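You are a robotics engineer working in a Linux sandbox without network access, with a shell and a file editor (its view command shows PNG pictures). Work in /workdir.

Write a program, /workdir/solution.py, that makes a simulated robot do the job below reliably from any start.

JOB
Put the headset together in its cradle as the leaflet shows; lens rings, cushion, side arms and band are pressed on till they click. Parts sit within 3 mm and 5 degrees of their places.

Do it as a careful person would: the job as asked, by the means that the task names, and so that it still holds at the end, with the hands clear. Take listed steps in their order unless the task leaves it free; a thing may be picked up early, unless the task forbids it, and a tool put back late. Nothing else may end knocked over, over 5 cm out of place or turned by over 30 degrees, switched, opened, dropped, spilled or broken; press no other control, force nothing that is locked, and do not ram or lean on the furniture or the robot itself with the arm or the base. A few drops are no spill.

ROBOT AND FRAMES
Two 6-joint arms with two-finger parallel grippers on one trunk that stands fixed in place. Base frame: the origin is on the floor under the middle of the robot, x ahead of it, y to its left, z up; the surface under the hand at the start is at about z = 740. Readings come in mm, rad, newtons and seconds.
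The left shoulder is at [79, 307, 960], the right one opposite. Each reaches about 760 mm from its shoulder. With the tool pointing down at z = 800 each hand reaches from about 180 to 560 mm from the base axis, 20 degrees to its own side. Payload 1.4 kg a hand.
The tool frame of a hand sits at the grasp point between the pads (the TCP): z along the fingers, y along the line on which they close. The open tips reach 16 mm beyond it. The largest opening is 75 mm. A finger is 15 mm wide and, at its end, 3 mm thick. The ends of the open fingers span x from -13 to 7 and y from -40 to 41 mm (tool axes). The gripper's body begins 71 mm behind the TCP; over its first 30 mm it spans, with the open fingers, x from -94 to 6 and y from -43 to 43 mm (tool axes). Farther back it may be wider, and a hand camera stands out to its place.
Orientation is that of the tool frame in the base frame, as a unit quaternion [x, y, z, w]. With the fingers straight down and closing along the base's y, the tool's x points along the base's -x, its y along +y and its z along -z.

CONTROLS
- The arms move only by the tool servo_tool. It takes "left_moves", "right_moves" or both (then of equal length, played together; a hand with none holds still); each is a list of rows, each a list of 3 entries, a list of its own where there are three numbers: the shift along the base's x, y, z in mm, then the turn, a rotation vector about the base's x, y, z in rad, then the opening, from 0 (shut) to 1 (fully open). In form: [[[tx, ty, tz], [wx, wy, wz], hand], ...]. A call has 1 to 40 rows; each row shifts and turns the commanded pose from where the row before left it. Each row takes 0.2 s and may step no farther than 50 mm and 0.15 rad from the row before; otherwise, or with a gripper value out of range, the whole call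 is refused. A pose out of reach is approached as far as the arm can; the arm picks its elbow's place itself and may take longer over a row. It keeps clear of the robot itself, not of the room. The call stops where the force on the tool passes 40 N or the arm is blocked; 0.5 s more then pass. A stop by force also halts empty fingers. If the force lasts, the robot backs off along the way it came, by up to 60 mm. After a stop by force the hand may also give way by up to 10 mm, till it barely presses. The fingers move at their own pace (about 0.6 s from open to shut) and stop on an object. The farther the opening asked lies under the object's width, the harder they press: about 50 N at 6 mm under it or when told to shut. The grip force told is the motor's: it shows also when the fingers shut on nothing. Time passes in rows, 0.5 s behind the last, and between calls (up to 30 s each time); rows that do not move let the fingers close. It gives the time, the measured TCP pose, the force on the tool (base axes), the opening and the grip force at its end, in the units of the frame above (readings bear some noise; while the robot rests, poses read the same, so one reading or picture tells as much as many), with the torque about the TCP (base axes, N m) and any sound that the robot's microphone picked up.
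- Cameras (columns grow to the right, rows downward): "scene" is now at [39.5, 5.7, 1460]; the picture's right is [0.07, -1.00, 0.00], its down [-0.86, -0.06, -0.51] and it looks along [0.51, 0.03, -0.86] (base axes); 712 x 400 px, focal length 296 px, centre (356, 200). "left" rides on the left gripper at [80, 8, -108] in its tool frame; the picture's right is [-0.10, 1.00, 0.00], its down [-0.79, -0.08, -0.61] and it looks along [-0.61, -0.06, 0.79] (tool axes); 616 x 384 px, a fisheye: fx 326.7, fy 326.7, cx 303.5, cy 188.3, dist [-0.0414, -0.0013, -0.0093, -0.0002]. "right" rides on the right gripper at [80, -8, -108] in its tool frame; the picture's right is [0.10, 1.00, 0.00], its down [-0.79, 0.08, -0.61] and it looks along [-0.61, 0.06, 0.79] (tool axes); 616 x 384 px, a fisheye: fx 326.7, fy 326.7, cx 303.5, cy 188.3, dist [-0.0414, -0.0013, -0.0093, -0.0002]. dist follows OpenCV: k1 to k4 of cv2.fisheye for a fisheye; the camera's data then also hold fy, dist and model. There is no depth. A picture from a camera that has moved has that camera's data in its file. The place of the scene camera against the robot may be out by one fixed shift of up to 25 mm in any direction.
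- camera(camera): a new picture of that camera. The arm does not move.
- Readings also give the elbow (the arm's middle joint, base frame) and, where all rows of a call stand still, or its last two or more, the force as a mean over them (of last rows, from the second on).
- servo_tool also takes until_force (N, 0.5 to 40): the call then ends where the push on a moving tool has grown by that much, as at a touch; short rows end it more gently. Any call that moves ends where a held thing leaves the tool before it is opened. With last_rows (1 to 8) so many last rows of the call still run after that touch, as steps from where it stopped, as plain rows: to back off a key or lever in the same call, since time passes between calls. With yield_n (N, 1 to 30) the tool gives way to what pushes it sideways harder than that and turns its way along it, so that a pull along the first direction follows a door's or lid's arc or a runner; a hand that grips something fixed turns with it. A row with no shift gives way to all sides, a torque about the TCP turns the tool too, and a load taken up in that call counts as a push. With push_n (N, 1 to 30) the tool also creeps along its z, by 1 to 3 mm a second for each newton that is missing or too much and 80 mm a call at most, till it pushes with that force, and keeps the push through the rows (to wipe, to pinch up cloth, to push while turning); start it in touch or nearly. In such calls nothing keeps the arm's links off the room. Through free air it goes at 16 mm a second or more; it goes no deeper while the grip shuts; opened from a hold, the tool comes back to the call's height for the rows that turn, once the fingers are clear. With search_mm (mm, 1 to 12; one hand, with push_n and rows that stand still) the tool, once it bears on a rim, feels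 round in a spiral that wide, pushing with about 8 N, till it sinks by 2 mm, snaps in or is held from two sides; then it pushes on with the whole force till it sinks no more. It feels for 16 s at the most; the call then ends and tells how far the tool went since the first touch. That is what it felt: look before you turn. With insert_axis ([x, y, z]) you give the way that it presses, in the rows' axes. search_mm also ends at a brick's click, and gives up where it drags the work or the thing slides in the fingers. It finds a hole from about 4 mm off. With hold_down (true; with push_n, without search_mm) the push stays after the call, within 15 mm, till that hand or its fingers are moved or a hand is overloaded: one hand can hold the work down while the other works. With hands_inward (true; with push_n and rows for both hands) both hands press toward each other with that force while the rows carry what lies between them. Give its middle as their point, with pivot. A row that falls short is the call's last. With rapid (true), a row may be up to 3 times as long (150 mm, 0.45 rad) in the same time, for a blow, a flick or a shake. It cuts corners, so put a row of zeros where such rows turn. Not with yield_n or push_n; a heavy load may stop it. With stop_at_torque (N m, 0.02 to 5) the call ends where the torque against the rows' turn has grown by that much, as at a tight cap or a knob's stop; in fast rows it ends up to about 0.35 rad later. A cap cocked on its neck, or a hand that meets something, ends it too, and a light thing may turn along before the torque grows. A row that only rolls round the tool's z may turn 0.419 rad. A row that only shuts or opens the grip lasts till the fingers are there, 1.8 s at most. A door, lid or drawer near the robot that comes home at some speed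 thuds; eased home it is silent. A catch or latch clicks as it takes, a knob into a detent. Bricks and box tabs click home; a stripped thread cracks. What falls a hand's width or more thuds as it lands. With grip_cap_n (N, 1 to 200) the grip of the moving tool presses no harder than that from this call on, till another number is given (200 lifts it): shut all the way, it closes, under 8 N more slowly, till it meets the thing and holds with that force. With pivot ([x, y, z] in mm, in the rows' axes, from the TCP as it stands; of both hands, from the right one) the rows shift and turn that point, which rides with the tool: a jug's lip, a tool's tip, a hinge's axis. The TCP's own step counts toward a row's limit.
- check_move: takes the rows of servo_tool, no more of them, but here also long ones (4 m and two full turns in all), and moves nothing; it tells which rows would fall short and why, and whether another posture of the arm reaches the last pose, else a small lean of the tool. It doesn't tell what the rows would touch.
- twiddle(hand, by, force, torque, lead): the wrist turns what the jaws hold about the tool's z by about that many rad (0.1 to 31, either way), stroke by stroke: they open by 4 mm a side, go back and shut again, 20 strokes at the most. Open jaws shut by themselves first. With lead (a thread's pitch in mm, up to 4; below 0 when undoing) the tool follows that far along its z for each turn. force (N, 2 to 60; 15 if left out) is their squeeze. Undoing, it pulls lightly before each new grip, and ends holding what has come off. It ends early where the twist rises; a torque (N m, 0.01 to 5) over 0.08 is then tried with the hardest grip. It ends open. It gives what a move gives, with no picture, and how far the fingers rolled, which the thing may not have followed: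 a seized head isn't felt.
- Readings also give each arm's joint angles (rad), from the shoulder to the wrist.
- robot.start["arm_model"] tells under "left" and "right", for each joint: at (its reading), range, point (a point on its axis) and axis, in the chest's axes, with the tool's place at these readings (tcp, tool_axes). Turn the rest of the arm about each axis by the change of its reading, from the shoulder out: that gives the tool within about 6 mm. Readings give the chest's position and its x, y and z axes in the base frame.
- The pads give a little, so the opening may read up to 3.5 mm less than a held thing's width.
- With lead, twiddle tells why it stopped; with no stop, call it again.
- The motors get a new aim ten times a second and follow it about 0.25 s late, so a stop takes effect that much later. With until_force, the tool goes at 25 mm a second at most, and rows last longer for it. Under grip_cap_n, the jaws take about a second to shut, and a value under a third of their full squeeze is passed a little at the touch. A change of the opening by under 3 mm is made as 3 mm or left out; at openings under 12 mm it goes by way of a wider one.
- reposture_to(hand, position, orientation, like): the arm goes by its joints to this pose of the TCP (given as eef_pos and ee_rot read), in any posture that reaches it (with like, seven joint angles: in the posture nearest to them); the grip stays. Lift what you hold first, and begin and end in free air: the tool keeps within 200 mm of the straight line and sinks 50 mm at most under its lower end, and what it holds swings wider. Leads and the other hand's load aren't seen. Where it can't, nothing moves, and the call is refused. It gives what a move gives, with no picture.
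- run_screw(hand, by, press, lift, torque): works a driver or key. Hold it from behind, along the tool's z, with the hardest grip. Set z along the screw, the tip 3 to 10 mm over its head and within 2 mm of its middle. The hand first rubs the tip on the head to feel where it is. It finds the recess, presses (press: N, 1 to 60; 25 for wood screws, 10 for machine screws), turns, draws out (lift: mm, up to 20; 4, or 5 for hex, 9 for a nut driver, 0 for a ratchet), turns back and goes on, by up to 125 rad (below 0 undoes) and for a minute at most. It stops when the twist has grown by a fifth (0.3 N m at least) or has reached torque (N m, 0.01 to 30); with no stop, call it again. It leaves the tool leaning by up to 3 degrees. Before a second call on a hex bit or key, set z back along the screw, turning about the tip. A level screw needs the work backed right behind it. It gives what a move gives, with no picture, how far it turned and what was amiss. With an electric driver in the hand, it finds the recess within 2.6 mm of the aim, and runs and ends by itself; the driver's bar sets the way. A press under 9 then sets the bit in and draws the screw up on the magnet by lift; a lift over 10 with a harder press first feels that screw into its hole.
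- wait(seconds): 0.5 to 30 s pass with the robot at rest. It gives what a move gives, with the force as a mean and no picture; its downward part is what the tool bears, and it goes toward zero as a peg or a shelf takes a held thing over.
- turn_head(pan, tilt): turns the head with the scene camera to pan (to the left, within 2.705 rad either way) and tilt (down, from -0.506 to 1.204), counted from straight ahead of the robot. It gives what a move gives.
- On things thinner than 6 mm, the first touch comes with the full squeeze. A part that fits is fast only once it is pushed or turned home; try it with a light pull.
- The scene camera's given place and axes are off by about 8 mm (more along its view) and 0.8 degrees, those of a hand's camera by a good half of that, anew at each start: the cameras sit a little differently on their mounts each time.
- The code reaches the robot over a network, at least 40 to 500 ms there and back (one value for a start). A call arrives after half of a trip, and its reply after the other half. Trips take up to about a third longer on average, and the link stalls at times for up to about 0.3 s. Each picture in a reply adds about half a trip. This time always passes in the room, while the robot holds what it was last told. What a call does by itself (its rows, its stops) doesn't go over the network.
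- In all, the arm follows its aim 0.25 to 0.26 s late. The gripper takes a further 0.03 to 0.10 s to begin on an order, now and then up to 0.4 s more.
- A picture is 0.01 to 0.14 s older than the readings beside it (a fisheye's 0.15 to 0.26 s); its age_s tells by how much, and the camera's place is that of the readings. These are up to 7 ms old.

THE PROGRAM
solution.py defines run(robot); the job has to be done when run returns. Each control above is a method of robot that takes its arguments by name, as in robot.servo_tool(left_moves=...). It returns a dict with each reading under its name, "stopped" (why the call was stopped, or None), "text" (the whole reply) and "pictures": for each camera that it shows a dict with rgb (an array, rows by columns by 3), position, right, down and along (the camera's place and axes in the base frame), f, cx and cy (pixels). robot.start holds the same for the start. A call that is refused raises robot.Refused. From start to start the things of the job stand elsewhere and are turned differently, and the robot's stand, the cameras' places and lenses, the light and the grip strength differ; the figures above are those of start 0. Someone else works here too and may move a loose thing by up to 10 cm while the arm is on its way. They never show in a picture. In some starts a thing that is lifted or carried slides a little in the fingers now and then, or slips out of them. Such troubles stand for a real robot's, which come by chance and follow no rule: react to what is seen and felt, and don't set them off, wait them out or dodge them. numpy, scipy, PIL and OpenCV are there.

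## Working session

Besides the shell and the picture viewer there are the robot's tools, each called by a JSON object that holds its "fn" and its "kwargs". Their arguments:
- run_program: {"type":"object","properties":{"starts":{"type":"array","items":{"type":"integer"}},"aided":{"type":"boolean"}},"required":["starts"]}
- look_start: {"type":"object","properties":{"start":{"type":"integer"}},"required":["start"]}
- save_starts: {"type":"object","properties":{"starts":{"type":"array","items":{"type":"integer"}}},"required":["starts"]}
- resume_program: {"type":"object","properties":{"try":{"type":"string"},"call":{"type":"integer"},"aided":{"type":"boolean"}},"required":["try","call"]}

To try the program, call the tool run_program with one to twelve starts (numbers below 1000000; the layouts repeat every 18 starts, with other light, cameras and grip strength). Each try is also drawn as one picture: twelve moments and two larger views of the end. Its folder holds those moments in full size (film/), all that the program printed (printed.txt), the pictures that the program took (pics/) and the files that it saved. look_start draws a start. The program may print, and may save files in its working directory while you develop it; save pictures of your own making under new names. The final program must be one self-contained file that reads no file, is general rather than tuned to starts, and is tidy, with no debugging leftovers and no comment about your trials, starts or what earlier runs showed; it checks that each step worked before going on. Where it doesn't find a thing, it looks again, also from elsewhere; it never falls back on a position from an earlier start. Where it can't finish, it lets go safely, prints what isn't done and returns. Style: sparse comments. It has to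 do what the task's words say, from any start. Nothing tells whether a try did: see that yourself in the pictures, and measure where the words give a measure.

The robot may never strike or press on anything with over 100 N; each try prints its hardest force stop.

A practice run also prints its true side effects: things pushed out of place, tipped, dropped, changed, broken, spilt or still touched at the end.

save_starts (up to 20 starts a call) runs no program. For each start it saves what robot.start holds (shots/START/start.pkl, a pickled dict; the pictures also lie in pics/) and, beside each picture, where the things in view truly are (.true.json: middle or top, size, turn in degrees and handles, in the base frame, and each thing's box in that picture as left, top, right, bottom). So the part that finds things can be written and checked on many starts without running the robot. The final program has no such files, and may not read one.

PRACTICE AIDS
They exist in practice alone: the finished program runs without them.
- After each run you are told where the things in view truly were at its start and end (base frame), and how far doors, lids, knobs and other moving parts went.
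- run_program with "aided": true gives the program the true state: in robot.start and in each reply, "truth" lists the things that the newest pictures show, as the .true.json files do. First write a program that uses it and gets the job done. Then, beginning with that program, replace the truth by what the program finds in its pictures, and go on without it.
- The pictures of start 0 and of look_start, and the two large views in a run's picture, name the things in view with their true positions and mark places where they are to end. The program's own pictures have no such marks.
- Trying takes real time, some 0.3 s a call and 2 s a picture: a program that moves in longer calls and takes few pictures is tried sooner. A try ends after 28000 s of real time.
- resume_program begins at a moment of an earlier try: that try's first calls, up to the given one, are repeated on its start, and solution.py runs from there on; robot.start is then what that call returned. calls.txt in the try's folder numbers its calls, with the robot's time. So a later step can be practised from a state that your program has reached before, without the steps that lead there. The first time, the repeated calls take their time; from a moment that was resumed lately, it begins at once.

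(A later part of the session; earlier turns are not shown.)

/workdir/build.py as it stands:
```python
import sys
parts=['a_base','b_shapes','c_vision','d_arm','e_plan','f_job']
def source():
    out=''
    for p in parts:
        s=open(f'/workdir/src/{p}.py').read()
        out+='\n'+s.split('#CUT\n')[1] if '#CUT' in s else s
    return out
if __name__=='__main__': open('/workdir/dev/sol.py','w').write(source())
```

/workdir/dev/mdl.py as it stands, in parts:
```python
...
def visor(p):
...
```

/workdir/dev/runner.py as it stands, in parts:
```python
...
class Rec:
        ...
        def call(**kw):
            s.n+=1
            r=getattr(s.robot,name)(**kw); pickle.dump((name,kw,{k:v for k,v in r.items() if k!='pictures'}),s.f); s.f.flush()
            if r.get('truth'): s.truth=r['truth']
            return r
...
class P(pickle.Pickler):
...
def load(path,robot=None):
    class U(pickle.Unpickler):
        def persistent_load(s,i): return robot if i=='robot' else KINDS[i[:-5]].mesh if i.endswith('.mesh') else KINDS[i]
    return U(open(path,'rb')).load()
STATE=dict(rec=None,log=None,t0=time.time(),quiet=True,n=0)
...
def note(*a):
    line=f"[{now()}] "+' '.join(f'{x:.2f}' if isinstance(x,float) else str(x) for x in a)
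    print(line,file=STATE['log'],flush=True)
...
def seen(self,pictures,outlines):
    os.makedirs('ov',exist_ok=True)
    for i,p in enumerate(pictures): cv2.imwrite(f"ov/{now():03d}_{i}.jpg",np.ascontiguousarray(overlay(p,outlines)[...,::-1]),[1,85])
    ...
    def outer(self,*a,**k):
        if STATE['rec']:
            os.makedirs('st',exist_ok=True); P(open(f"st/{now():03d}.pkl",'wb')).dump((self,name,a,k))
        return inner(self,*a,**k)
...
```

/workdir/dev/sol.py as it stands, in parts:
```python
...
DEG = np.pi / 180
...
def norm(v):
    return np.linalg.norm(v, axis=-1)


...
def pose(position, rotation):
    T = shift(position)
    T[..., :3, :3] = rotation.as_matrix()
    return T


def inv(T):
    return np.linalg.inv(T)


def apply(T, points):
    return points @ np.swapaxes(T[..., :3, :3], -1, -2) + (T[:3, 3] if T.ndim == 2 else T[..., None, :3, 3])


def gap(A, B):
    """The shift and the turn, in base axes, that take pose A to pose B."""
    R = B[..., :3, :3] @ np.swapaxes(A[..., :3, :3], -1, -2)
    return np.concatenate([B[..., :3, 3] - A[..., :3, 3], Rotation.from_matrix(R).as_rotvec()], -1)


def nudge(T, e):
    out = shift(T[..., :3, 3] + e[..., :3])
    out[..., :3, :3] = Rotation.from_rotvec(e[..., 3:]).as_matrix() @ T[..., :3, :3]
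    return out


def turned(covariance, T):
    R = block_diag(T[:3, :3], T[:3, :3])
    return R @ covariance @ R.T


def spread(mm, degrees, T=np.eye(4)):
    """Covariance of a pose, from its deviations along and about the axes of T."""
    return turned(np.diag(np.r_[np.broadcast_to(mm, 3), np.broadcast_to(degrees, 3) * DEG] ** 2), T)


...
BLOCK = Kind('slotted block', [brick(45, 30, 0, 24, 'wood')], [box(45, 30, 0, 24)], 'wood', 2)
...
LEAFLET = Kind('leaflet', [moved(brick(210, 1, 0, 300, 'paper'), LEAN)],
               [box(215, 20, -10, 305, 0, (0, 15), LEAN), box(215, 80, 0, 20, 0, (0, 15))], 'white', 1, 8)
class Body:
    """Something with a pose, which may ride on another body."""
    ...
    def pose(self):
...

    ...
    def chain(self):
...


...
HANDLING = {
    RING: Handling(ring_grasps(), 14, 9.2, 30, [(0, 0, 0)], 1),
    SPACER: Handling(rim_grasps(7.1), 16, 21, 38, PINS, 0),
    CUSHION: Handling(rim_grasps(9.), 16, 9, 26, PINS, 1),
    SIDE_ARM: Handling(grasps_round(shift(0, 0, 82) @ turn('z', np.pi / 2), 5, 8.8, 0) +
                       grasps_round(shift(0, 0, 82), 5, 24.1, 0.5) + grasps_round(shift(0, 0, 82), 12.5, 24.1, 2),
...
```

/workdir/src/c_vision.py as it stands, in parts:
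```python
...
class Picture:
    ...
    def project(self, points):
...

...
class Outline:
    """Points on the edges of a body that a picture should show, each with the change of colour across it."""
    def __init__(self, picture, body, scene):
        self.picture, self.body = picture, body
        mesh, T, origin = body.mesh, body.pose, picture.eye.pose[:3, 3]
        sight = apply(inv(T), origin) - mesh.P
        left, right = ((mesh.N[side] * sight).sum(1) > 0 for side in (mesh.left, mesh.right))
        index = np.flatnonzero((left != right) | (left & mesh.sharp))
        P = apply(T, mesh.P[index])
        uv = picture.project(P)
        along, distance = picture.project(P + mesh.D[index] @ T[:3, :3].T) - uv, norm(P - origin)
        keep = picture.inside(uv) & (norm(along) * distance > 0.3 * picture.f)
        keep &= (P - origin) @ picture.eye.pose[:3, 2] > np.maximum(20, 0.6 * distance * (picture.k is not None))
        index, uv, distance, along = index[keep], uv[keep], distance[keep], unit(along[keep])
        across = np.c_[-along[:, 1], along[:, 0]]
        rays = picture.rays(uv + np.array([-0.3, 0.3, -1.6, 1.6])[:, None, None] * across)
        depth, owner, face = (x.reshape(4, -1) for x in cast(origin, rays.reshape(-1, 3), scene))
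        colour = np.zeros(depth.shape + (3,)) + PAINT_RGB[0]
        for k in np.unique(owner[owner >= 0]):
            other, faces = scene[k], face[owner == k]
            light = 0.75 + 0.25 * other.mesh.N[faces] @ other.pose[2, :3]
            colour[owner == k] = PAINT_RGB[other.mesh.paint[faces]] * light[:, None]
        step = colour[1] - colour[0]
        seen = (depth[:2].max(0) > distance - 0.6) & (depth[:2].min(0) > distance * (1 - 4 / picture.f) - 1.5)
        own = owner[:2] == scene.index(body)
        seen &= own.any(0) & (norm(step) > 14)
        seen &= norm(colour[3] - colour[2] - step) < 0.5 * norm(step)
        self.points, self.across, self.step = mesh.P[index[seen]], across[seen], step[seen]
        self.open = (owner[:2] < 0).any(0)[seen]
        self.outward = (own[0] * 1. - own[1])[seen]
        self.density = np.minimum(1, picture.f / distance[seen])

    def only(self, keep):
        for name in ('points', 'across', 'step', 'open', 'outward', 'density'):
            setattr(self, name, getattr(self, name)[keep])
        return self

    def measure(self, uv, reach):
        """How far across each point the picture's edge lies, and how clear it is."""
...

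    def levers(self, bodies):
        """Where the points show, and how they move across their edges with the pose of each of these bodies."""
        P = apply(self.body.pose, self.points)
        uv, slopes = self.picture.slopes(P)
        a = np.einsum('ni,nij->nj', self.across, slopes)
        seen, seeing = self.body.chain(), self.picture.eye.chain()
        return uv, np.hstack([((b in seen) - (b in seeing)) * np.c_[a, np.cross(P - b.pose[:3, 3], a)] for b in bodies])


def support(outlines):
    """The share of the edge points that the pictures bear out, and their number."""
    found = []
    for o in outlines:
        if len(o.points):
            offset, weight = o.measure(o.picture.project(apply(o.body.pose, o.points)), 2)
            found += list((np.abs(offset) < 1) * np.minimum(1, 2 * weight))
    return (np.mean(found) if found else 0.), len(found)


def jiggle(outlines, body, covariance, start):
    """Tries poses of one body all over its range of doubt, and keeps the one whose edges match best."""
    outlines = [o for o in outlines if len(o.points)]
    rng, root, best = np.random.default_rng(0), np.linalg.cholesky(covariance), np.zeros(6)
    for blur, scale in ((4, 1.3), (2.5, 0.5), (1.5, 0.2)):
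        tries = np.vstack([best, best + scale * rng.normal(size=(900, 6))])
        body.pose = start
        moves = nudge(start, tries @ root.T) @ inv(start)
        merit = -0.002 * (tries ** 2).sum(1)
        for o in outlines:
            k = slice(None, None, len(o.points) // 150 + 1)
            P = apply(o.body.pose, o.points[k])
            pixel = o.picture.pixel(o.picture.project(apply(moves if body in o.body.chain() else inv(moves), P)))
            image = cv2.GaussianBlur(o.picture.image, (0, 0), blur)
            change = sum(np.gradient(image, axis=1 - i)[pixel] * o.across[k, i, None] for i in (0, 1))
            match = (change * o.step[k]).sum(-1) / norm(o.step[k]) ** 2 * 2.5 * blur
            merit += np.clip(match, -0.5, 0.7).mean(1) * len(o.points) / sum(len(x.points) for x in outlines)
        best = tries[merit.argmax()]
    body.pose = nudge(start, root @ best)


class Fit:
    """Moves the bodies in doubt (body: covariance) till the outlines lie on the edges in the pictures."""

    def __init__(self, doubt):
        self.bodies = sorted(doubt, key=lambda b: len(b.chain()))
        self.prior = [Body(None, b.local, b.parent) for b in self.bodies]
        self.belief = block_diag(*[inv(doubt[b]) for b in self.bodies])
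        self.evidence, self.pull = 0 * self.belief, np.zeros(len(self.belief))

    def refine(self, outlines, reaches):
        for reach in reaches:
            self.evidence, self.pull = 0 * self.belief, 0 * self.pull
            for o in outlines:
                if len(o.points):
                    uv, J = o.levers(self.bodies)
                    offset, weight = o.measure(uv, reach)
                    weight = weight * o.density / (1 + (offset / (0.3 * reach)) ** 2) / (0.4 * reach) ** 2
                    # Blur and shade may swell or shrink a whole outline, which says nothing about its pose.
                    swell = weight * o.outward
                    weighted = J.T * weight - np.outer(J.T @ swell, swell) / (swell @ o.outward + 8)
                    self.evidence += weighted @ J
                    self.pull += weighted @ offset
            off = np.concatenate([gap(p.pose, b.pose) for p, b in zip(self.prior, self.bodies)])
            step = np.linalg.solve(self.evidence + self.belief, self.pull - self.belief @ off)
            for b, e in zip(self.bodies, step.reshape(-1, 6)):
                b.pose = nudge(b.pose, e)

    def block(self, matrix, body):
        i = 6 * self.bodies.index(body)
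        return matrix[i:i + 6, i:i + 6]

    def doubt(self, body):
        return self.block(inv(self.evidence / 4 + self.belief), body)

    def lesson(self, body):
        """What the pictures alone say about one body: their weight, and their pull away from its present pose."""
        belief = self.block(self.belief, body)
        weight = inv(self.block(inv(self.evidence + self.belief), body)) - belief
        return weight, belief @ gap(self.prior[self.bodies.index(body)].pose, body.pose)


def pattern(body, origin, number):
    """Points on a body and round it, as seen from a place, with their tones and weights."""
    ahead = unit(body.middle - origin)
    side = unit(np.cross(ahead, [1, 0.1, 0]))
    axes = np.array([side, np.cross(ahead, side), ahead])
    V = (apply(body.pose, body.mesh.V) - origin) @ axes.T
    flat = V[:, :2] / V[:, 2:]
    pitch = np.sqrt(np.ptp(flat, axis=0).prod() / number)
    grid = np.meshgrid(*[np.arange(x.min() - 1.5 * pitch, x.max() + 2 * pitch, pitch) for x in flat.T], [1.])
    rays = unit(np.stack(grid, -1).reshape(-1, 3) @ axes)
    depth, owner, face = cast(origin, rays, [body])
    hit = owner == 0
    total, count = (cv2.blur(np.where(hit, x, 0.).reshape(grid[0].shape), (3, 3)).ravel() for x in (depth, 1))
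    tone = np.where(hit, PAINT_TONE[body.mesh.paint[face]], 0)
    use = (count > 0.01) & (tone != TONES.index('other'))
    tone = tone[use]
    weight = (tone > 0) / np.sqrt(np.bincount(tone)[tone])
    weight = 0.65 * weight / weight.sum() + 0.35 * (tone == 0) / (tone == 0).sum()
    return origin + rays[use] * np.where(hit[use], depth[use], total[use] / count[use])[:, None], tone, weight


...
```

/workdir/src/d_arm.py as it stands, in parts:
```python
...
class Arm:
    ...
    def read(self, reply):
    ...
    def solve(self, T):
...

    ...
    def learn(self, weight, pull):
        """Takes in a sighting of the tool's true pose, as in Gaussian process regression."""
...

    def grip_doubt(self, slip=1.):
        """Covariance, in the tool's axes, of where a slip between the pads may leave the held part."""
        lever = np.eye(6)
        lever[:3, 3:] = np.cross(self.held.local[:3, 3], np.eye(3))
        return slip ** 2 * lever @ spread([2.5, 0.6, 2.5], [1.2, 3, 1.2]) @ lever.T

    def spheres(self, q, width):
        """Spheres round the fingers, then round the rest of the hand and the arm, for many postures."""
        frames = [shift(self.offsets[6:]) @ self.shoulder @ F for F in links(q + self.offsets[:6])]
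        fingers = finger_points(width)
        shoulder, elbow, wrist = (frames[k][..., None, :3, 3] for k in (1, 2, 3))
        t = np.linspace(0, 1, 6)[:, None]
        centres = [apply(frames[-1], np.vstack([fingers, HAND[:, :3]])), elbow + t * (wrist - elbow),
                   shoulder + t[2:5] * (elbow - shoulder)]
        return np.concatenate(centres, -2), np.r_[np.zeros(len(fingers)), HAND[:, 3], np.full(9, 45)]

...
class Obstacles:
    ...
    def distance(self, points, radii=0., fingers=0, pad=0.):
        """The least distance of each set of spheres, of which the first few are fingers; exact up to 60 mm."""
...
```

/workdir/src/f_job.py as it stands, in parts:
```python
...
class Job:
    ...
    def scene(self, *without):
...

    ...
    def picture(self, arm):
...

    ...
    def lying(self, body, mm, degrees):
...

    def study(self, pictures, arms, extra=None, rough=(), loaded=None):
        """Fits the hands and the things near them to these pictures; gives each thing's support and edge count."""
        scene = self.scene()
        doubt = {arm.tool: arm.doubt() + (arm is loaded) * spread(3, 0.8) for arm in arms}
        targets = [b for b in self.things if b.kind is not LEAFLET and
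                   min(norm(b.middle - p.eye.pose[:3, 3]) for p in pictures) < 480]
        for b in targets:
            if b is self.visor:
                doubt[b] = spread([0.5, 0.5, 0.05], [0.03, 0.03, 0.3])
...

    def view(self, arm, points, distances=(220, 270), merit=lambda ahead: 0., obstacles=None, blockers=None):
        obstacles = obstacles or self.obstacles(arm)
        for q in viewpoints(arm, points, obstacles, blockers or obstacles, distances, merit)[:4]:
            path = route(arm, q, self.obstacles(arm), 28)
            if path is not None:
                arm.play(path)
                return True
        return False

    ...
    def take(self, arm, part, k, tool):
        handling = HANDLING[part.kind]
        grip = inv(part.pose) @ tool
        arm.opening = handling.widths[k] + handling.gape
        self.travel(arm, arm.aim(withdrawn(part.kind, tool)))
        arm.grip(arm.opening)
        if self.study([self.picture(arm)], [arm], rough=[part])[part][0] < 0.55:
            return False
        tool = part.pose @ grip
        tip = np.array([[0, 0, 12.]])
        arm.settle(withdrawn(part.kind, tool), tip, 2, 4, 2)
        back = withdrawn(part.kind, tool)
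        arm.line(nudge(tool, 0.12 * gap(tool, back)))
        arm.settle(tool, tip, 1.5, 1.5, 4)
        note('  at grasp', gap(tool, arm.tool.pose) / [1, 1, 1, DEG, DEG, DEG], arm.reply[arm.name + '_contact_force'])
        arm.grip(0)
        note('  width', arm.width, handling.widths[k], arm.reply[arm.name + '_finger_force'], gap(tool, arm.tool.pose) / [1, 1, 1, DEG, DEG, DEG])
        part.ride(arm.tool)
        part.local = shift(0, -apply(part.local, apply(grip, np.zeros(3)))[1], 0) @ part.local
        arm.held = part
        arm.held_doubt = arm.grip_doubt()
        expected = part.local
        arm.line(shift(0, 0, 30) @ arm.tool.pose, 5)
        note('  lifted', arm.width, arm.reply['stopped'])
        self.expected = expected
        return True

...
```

View /workdir/pics/s.png

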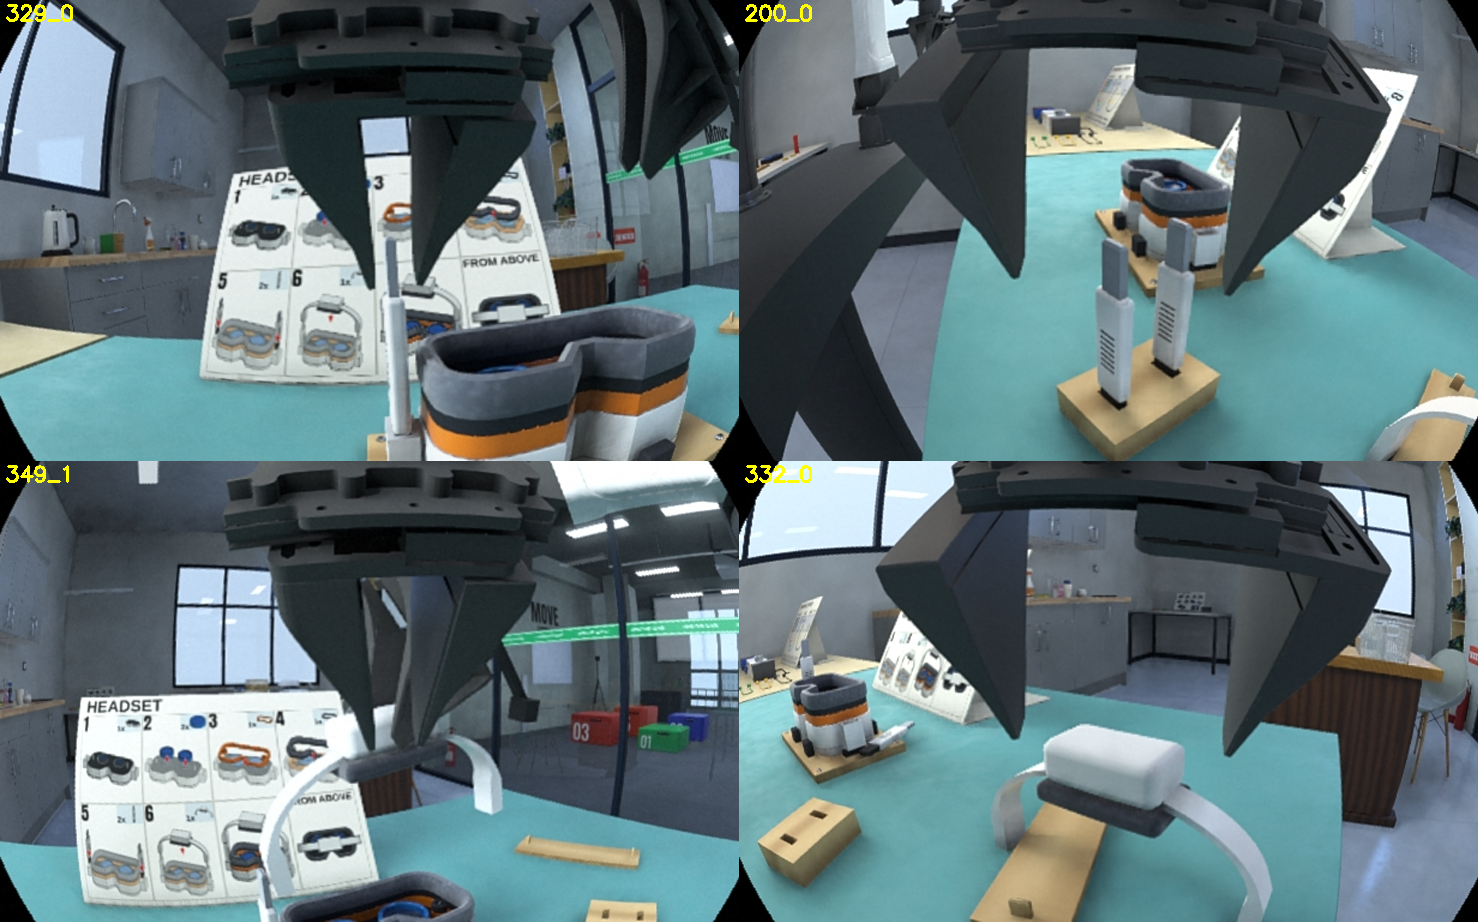

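```bash
cd /workdir; python3 - <<'E'
import re
s=open('src/c_vision.py').read()
a=s.index('def support(outlines):'); b=s.index('def jiggle(')
s=s[:a]+'''def support(outlines):
    """The share of the edge points that the pictures bear out, and their number; faint edges count less."""
    found, count = np.sum([(0, 0)] + [o.tally() for o in outlines], 0)
    return found / max(count, 1), count


'''+s[b:]
s=s.replace('''    def levers(self, bodies):''','''    def tally(self):
        if not len(self.points):
            return 0, 0
        offset, weight = self.measure(self.picture.project(apply(self.body.pose, self.points)), 2)
        return self.contrast @ ((np.abs(offset) < 1) * np.minimum(1, 2 * weight)), self.contrast.sum()

    def levers(self, bodies):''')
s=s.replace('''        self.density = np.minimum(1, picture.f / distance[seen])
''','''        self.density = np.minimum(1, picture.f / distance[seen])
        self.contrast = np.minimum(1, norm(self.step) / 70)
''')
s=s.replace("'outward', 'density'):","'outward', 'density', 'contrast'):")
a=s.index('class Fit:'); b=s.index('def pattern(')
s=s[:a]+'''class Fit:
    """Moves the bodies in doubt (body: covariance) till the outlines lie on the edges in the pictures."""

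    def __init__(self, doubt, start=None):
        self.bodies = sorted(doubt, key=lambda b: len(b.chain()))
        self.prior = [Body(None, start[b] if start else b.local, b.parent) for b in self.bodies]
        self.belief = block_diag(*[inv(doubt[b]) for b in self.bodies])
        self.evidence, self.outlines = 0 * self.belief, []

    def refine(self, outlines, reaches):
        for reach in reaches:
            self.evidence, pull = 0 * self.belief, np.zeros(len(self.belief))
            for o in outlines:
                if len(o.points):
                    uv, J = o.levers(self.bodies)
                    offset, weight = o.measure(uv, reach)
                    weight = weight * o.density / (1 + (offset / (0.3 * reach)) ** 2) / (0.4 * reach) ** 2
                    # Blur and shade may swell or shrink a whole outline, which says nothing about its pose.
                    swell = weight * o.outward
                    weighted = J.T * weight - np.outer(J.T @ swell, swell) / (swell @ o.outward + 8)
                    self.evidence += weighted @ J
                    pull += weighted @ offset
            off = np.concatenate([gap(p.pose, b.pose) for p, b in zip(self.prior, self.bodies)])
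            step = np.linalg.solve(self.evidence + self.belief, pull - self.belief @ off)
            for b, e in zip(self.bodies, step.reshape(-1, 6)):
                b.pose = nudge(b.pose, e)

    def foresee(self, outlines):
        """The evidence that these outlines would give."""
        levers = [o.levers(self.bodies)[1] * (o.contrast * o.density ** 0.5)[:, None] for o in outlines if len(o.points)]
        return sum((J.T @ J / (1 + len(J) / 100) for J in levers), 0 * self.belief)

    def support(self, bodies, pictures=None):
        return support([o for o in self.outlines if o.body in bodies and (pictures is None or o.picture in pictures)])

    def block(self, matrix, body):
        i = 6 * self.bodies.index(body)
        return matrix[i:i + 6, i:i + 6]

    def doubt(self, body):
        return self.block(inv(self.evidence / 4 + self.belief), body)

    def blur(self, body, points, against):
        """How far (mm) these points of a body may be from where they seem, measured from another body."""
        worst, covariance = 0, inv(self.evidence / 4 + self.belief)
        for P in apply(body.pose, points):
            J = np.hstack([((b in body.chain()) - (b in against.chain())) *
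                           np.c_[np.eye(3), np.cross(P - b.pose[:3, 3], np.eye(3))] for b in self.bodies])
            worst = max(worst, np.trace(J @ covariance @ J.T))
        return np.sqrt(worst)

    def lesson(self, body):
        """What the pictures alone say about one body: their weight, and their pull away from its present pose."""
        belief = self.block(self.belief, body)
        weight = inv(self.block(inv(self.evidence + self.belief), body)) - belief
        return weight, belief @ gap(self.prior[self.bodies.index(body)].pose, body.pose)


def align(pictures, targets, scene, doubt, hunts=()):
    """Fits the targets' outlines. A hunt names a body to seek within a wider doubt if some things fit some pictures badly."""
    start = {b: b.local for b in doubt}

    def attempt(doubt):
        fit = Fit(doubt, start)
        fit.refine([Outline(p, b, scene) for p in pictures for b in targets], (7, 5, 4))
        fit.outlines = [Outline(p, b, scene) for p in pictures for b in targets]
        for least in (0.3, 0.5):
            fit.refine([o for o in fit.outlines if len(o.points) > 9 and support([o])[0] > least], (3 - (least > 0.4), 2))
        merit = sum((share - 0.4) * np.sqrt(count) for share, count in (support([o]) for o in fit.outlines))
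        return merit, fit, doubt, {b: b.local for b in doubt}

    best = attempt(doubt)
    for body, wide, views, things in hunts:
        shares = [best[1].support(things, [p]) for p in views]
        if any(share < 0.72 and count > 9 for share, count in shares):
            body.local = start[body]
            jiggle([Outline(p, b, scene) for p in views for b in things], body, wide, body.pose)
            other = attempt({**best[2], body: wide})
            note('     hunt', body.kind and body.kind.name, np.round(shares, 2).tolist(), best[0], other[0])
            best = other if other[0] > best[0] + 0.3 else best
            for b, T in best[3].items():
                b.local = T
    return best[1]


'''+s[b:]
open('src/c_vision.py','w').write(s)

s=open('src/f_job.py').read()
a=s.index('    def study('); b=s.index('    def view(')
s=s[:a]+'''    def anchors(self):
        return [b for b in self.things if self.cradle in b.chain()]

    def doubts(self, arms, targets, loaded=None):
        doubt = {arm.tool: arm.doubt() + (arm is loaded) * spread(3, 0.8) for arm in arms}
        for b in targets:
            if b is self.visor:
                doubt[b] = spread([0.5, 0.5, 0.05], [0.03, 0.03, 0.3])
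            elif b.parent is None and b is not self.cradle:
                doubt[b] = self.lying(b, 6, 3)
            elif b.parent and b.parent.kind is BLOCK:
                doubt[b] = spread(0.4, [0.8, 0.8, 1.5])
        for arm in arms:
            if arm.held:
                doubt[arm.held] = turned(arm.held_doubt + arm.grip_doubt(0.15), arm.tool.pose)
        return doubt

    def study(self, pictures, arms, extra=None, rough=(), loaded=None):
        """Fits the hands and the things near them to their pictures, and learns how the arms are off."""
        targets = [b for b in self.things if b.kind is not LEAFLET and
                   min(norm(b.middle - p.eye.pose[:3, 3]) for p in pictures) < 480]
        doubt = {**self.doubts(arms, targets, loaded), **(extra or {})}
        hunts = [(arm.tool, 3 * doubt[arm.tool], [p], self.anchors()) for arm, p in zip(arms, pictures)]
        hunts += [(b, 2 * doubt[b], pictures, [b]) for b in rough if b.kind and not (b.parent and b.parent.kind is None)]
        for arm in arms:
            if arm.held:
                slid = turned(arm.held_doubt + arm.grip_doubt(1), arm.tool.pose)
                far = turned(arm.grip_doubt(1) + arm.slip_doubt(), arm.tool.pose)
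                hunts += [(arm.held, slid, pictures, [arm.held]), (arm.held, far, pictures, [arm.held])]
                hunts += [(arm.tool, 3 * doubt[arm.tool], [p], [arm.held]) for p in pictures if p.eye is not arm.eye]
        before = {b: b.local for b in doubt}
        fit = align(pictures, targets, self.scene(), doubt, hunts)
        self.seen(pictures, fit.outlines)
        note('  study', {b.kind.name[:6]: ' '.join('%.2f/%d' % fit.support([b], [p]) for p in pictures) for b in targets if fit.support([b])[1] > 9 and (b.parent or b is self.cradle)},
             *[gap(before[a.tool], a.tool.pose) / [1, 1, 1, DEG, DEG, DEG] for a in arms])
        for arm in arms:
            if arm.held:
                arm.held_doubt = turned(fit.doubt(arm.held), inv(arm.tool.pose))
        lessons = [(arm, fit.lesson(arm.tool)) for arm in arms if arm is not loaded]
        for arm, lesson in lessons:
            arm.learn(*lesson)
        return fit

'''+s[b:]
open('src/f_job.py','w').write(s)
s=open('src/d_arm.py').read()
a=s.index('    def grip_doubt('); b=s.index('    def spheres(')
s=s[:a]+'''    def grip_doubt(self, scale, mm=2.5, degrees=3):
        """Covariance, in the tool's axes, of where a slip between the pads may leave the held part."""
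        lever = np.eye(6)
        lever[:3, 3:] = np.cross(self.held.local[:3, 3], np.eye(3))
        return scale ** 2 * lever @ spread([mm, 0.6, mm], [1.2, degrees, 1.2]) @ lever.T

'''+s[b:]
open('src/d_arm.py','w').write(s)
s=open('src/f_job.py').read()
s=s.replace("arm.grip_doubt(1) + arm.slip_doubt()","arm.grip_doubt(1, 6, 10)").replace("arm.grip_doubt()","arm.grip_doubt(1)")
open('src/f_job.py','w').write(s)
E
python3 build.py; cat > dev/restudy.py <<'E'
# restudy.py RUN call... : run the present study on dumped moments
import sys,glob; sys.path.insert(0,'/workdir/dev')
from runner import *
run=glob.glob(f'/workdir/runs/{sys.argv[1]}*')[0]; os.chdir(run)
for c in map(int,sys.argv[2:]):
    job,name,a,k=load(f'st/{c:03d}.pkl'); STATE['n']=c; t=time.time()
    arm=a[1][0]; part=arm.held; b=part and part.local
    fit=job.study(*a,**k)
    if part: note('  =>',part.kind.name,gap(job.visor.pose,part.pose)/[1,1,1,DEG,DEG,DEG],'in hand',gap(b,part.local)/[1,1,1,DEG,DEG,DEG],'blur',fit.blur(part,HANDLING[part.kind].guides,job.visor),f'{time.time()-t:.1f}s')
E
python3 dev/restudy.py r018 36 84 129 167 212 302 306 311 322 349 | sed -e "s/'//g" -e 's/  */ /g' -e 's/\[ /[/g' | cut -c1-330
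```

```text
[36] study {cradle: 0.94/151 0.98/122, visor: 0.79/409 0.88/566, side a: 0.99/101 0.00/0, lens r: 0.77/94 0.80/59} [0.3 -0.3 -0.3 0.2 0.1 0.2] [-0.1 -1. 0.4 -0.2 0.1 -0.1]
[36] => lens ring [11.6 29.7 86.6 -1. -0.4 90.1] in hand [-2.5 0.2 -0.1 -0.4 -0.4 0.1] blur 0.49 0.5s
[84] study {cradle: 0.96/140 0.95/135, visor: 0.88/363 0.84/468, side a: 0.00/0 0.92/84, lens r: 0.79/104 0.88/44} [1.1 -1. -1.3 0. -0. -0.2] [-2.6 0.1 0.1 0. 0.1 -0.4]
[84] => lens ring [11.2 -32.1 85.8 -0.1 -1.2 120.2] in hand [0.3 0.2 -0.9 -0.1 -0.7 -0.2] blur 0.47 0.5s
[129] study {cradle: 0.99/253 0.97/173, visor: 0.85/401 0.93/379, spacer: 0.95/412 0.95/406, lens r: 0.96/50 0.78/53} [1.3 0.4 -0.8 0.2 -0.3 0.2] [-0.5 -2.4 0.2 -0.3 -0.3 -0.6]
[129] => spacer [1.4 -1.8 93.7 0.3 -0.6 0.5] in hand [0.3 0.1 0.3 -0. -0. 0.1] blur 0.35 0.4s
[167] study {cradle: 0.97/248 1.00/207, visor: 0.55/226 0.75/140, spacer: 0.72/303 0.86/221, cushio: 0.76/414 0.89/371, side a: 0.99/92 0.89/37, lens r: 0.42/18 0.65/52} [1. 0.6 -1.2 0. 0.1 0.1] [-0.7 0.1 1. -0.2 -0.2 -0.2]
[167] => cushion [1.9 0.8 92.3 -0. 0.3 3.6] in hand [-0.5 2.3 -0.3 -1.1 0.2 -3.6] blur 0.44 0.7s
[212] hunt side arm [[0.68, 75.33], [0.89, 61.2]] 86.00 86.02
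[212] hunt side arm [[0.68, 75.33], [0.89, 61.2]] 86.00 85.90
[212] study {cradle: 1.00/27 1.00/9, visor: 0.66/129 0.63/18, spacer: 0.84/123 1.00/30, cushio: 0.89/474 0.90/321, side a: 0.00/0 1.00/76, lens r: 0.96/81 0.94/85} [-1. 2. 0.4 0.1 0. 0.1] [-0.8 0.7 -0.4 0. 0. -0.1]
[212] => side arm [-2.3 -93.3 98.6 0.5 -0.5 179.9] in hand [-0.6 0.2 -0.8 0.2 0.2 0.5] blur 0.72 1.7s
[302] hunt side arm [[0.16, 79.33], [0.96, 76.79]] 35.95 35.32
[302] hunt side arm [[0.16, 79.33], [0.96, 76.79]] 35.95 34.39
[302] study {cradle: 0.00/0 1.00/51, visor: 0.72/10 0.56/13, spacer: 0.94/9 0.68/13, cushio: 0.97/281 0.88/301, side a: 0.16/79 0.96/76, lens r: 0.94/43 1.00/1} [-1.9 -4. 1.8 -0.2 -0.4 -0.4] [0.4 -0.5 -2. -0. 0. -0.2]
[302] => side arm [-3.8 91.7 99.3 0. -1.2 179.6] in hand [-0.4 1.8 -0.7 -0.8 -0.1 0.9] blur 1.99 1.3s
[306] hunt side arm [[0.49, 54.3], [0.86, 35.74]] 34.86 36.06
[306] hunt side arm [[0.57, 52.33], [0.87, 39.03]] 36.06 29.78
[306] study {cradle: 1.00/8 1.00/51, visor: 0.43/48 0.59/13, spacer: 0.49/37 0.82/10, cushio: 0.85/395 0.82/300, side a: 0.57/52 0.87/39, lens r: 0.87/30 0.92/36} [1.5 2.8 0. 0.1 0. 0.2] [0.2 -0.2 0.1 0.1 0.1 -0.1]
[306] => side arm [-0.5 97.2 58.3 -0.4 0.3 -179.6] in hand [0.3 0.5 -0.3 -0.4 0.1 -0.1] blur 1.14 1.4s
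[311] hunt side arm [[0.65, 49.54], [0.84, 30.81]] 34.10 34.49
[311] hunt side arm [[0.66, 45.95], [0.86, 39.6]] 34.49 29.08
[311] study {cradle: 0.91/11 1.00/36, visor: 0.55/73 0.58/13, spacer: 0.45/44 0.71/9, cushio: 0.86/367 0.85/289, side a: 0.66/45 0.86/39, lens r: 0.95/19 0.90/34} [0.1 -0.4 -0.2 0. 0.1 -0. ] [0.6 0.5 -0.3 0. 0.1 0.1]
[311] => side arm [-2.1 93.5 51.9 -1.5 0.6 -179.7] in hand [0.7 0.5 -0.8 -0.6 0.9 -0.1] blur 1.17 1.4s
[322] hunt None [[0.51, 538.72]] 20.31 23.41
[322] hunt side arm [[0.58, 42.06], [0.77, 22.14]] 23.41 21.91
[322] hunt side arm [[0.58, 42.06], [0.77, 22.14]] 23.41 21.21
[322] study {cradle: 0.87/23 1.00/50, visor: 0.19/148 0.62/13, spacer: 0.30/46 0.79/14, cushio: 0.83/286 0.85/293, side a: 0.58/42 0.77/22, lens r: 0.00/0 0.91/41} [1.3 0.3 4.1 0.1 -2.1 -0.7] [0.2 0.2 0.4 -0.1 -0.1 -0.2]
[322] => side arm [-0.7 94.1 31.5 -0.7 -0.4 177.2] in hand [0.1 -0.3 -0.3 0.1 0.5 -0.2] blur 1.14 2.0s
[349] hunt band [[0.64, 81.42], [0.59, 292.61]] 28.01 31.09
[349] hunt band [[0.82, 86.75], [0.66, 282.17]] 31.09 31.46
[349] hunt None [[0.66, 282.02]] 31.46 31.00
[349] study {visor: 0.00/0 0.44/9, spacer: 0.00/0 1.00/23, cushio: 0.00/0 0.92/255, band: 0.83/85 0.66/282, side a: 0.00/0 0.54/45, lens r: 0.00/0 0.83/30} [-0.1 -0.6 -0.9 -0.1 0.1 -0.2] [-0.7 1.3 1.1 0.1 -0.3 -0.2]
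[349] => band [-11.2 -10.9 154.5 -8.5 0.4 -2.6] in hand [-2.9 -1.4 2.2 0.5 2. -0.7] blur 1.97 1.5s
```

```bash
cd /workdir; python3 - <<'E'
import cv2,numpy as np
a=cv2.imread('runs/r018/ov/302_0.jpg')[150:768,450:900]; b=cv2.imread('runs/r018/ov/322_0.jpg')[150:768,500:1232]
c=cv2.imread('runs/r018/ov/349_1.jpg')[150:768,350:900]
cv2.imwrite('pics/s.png',np.hstack([a,b,c]))
E
```

```text
(no output)
```

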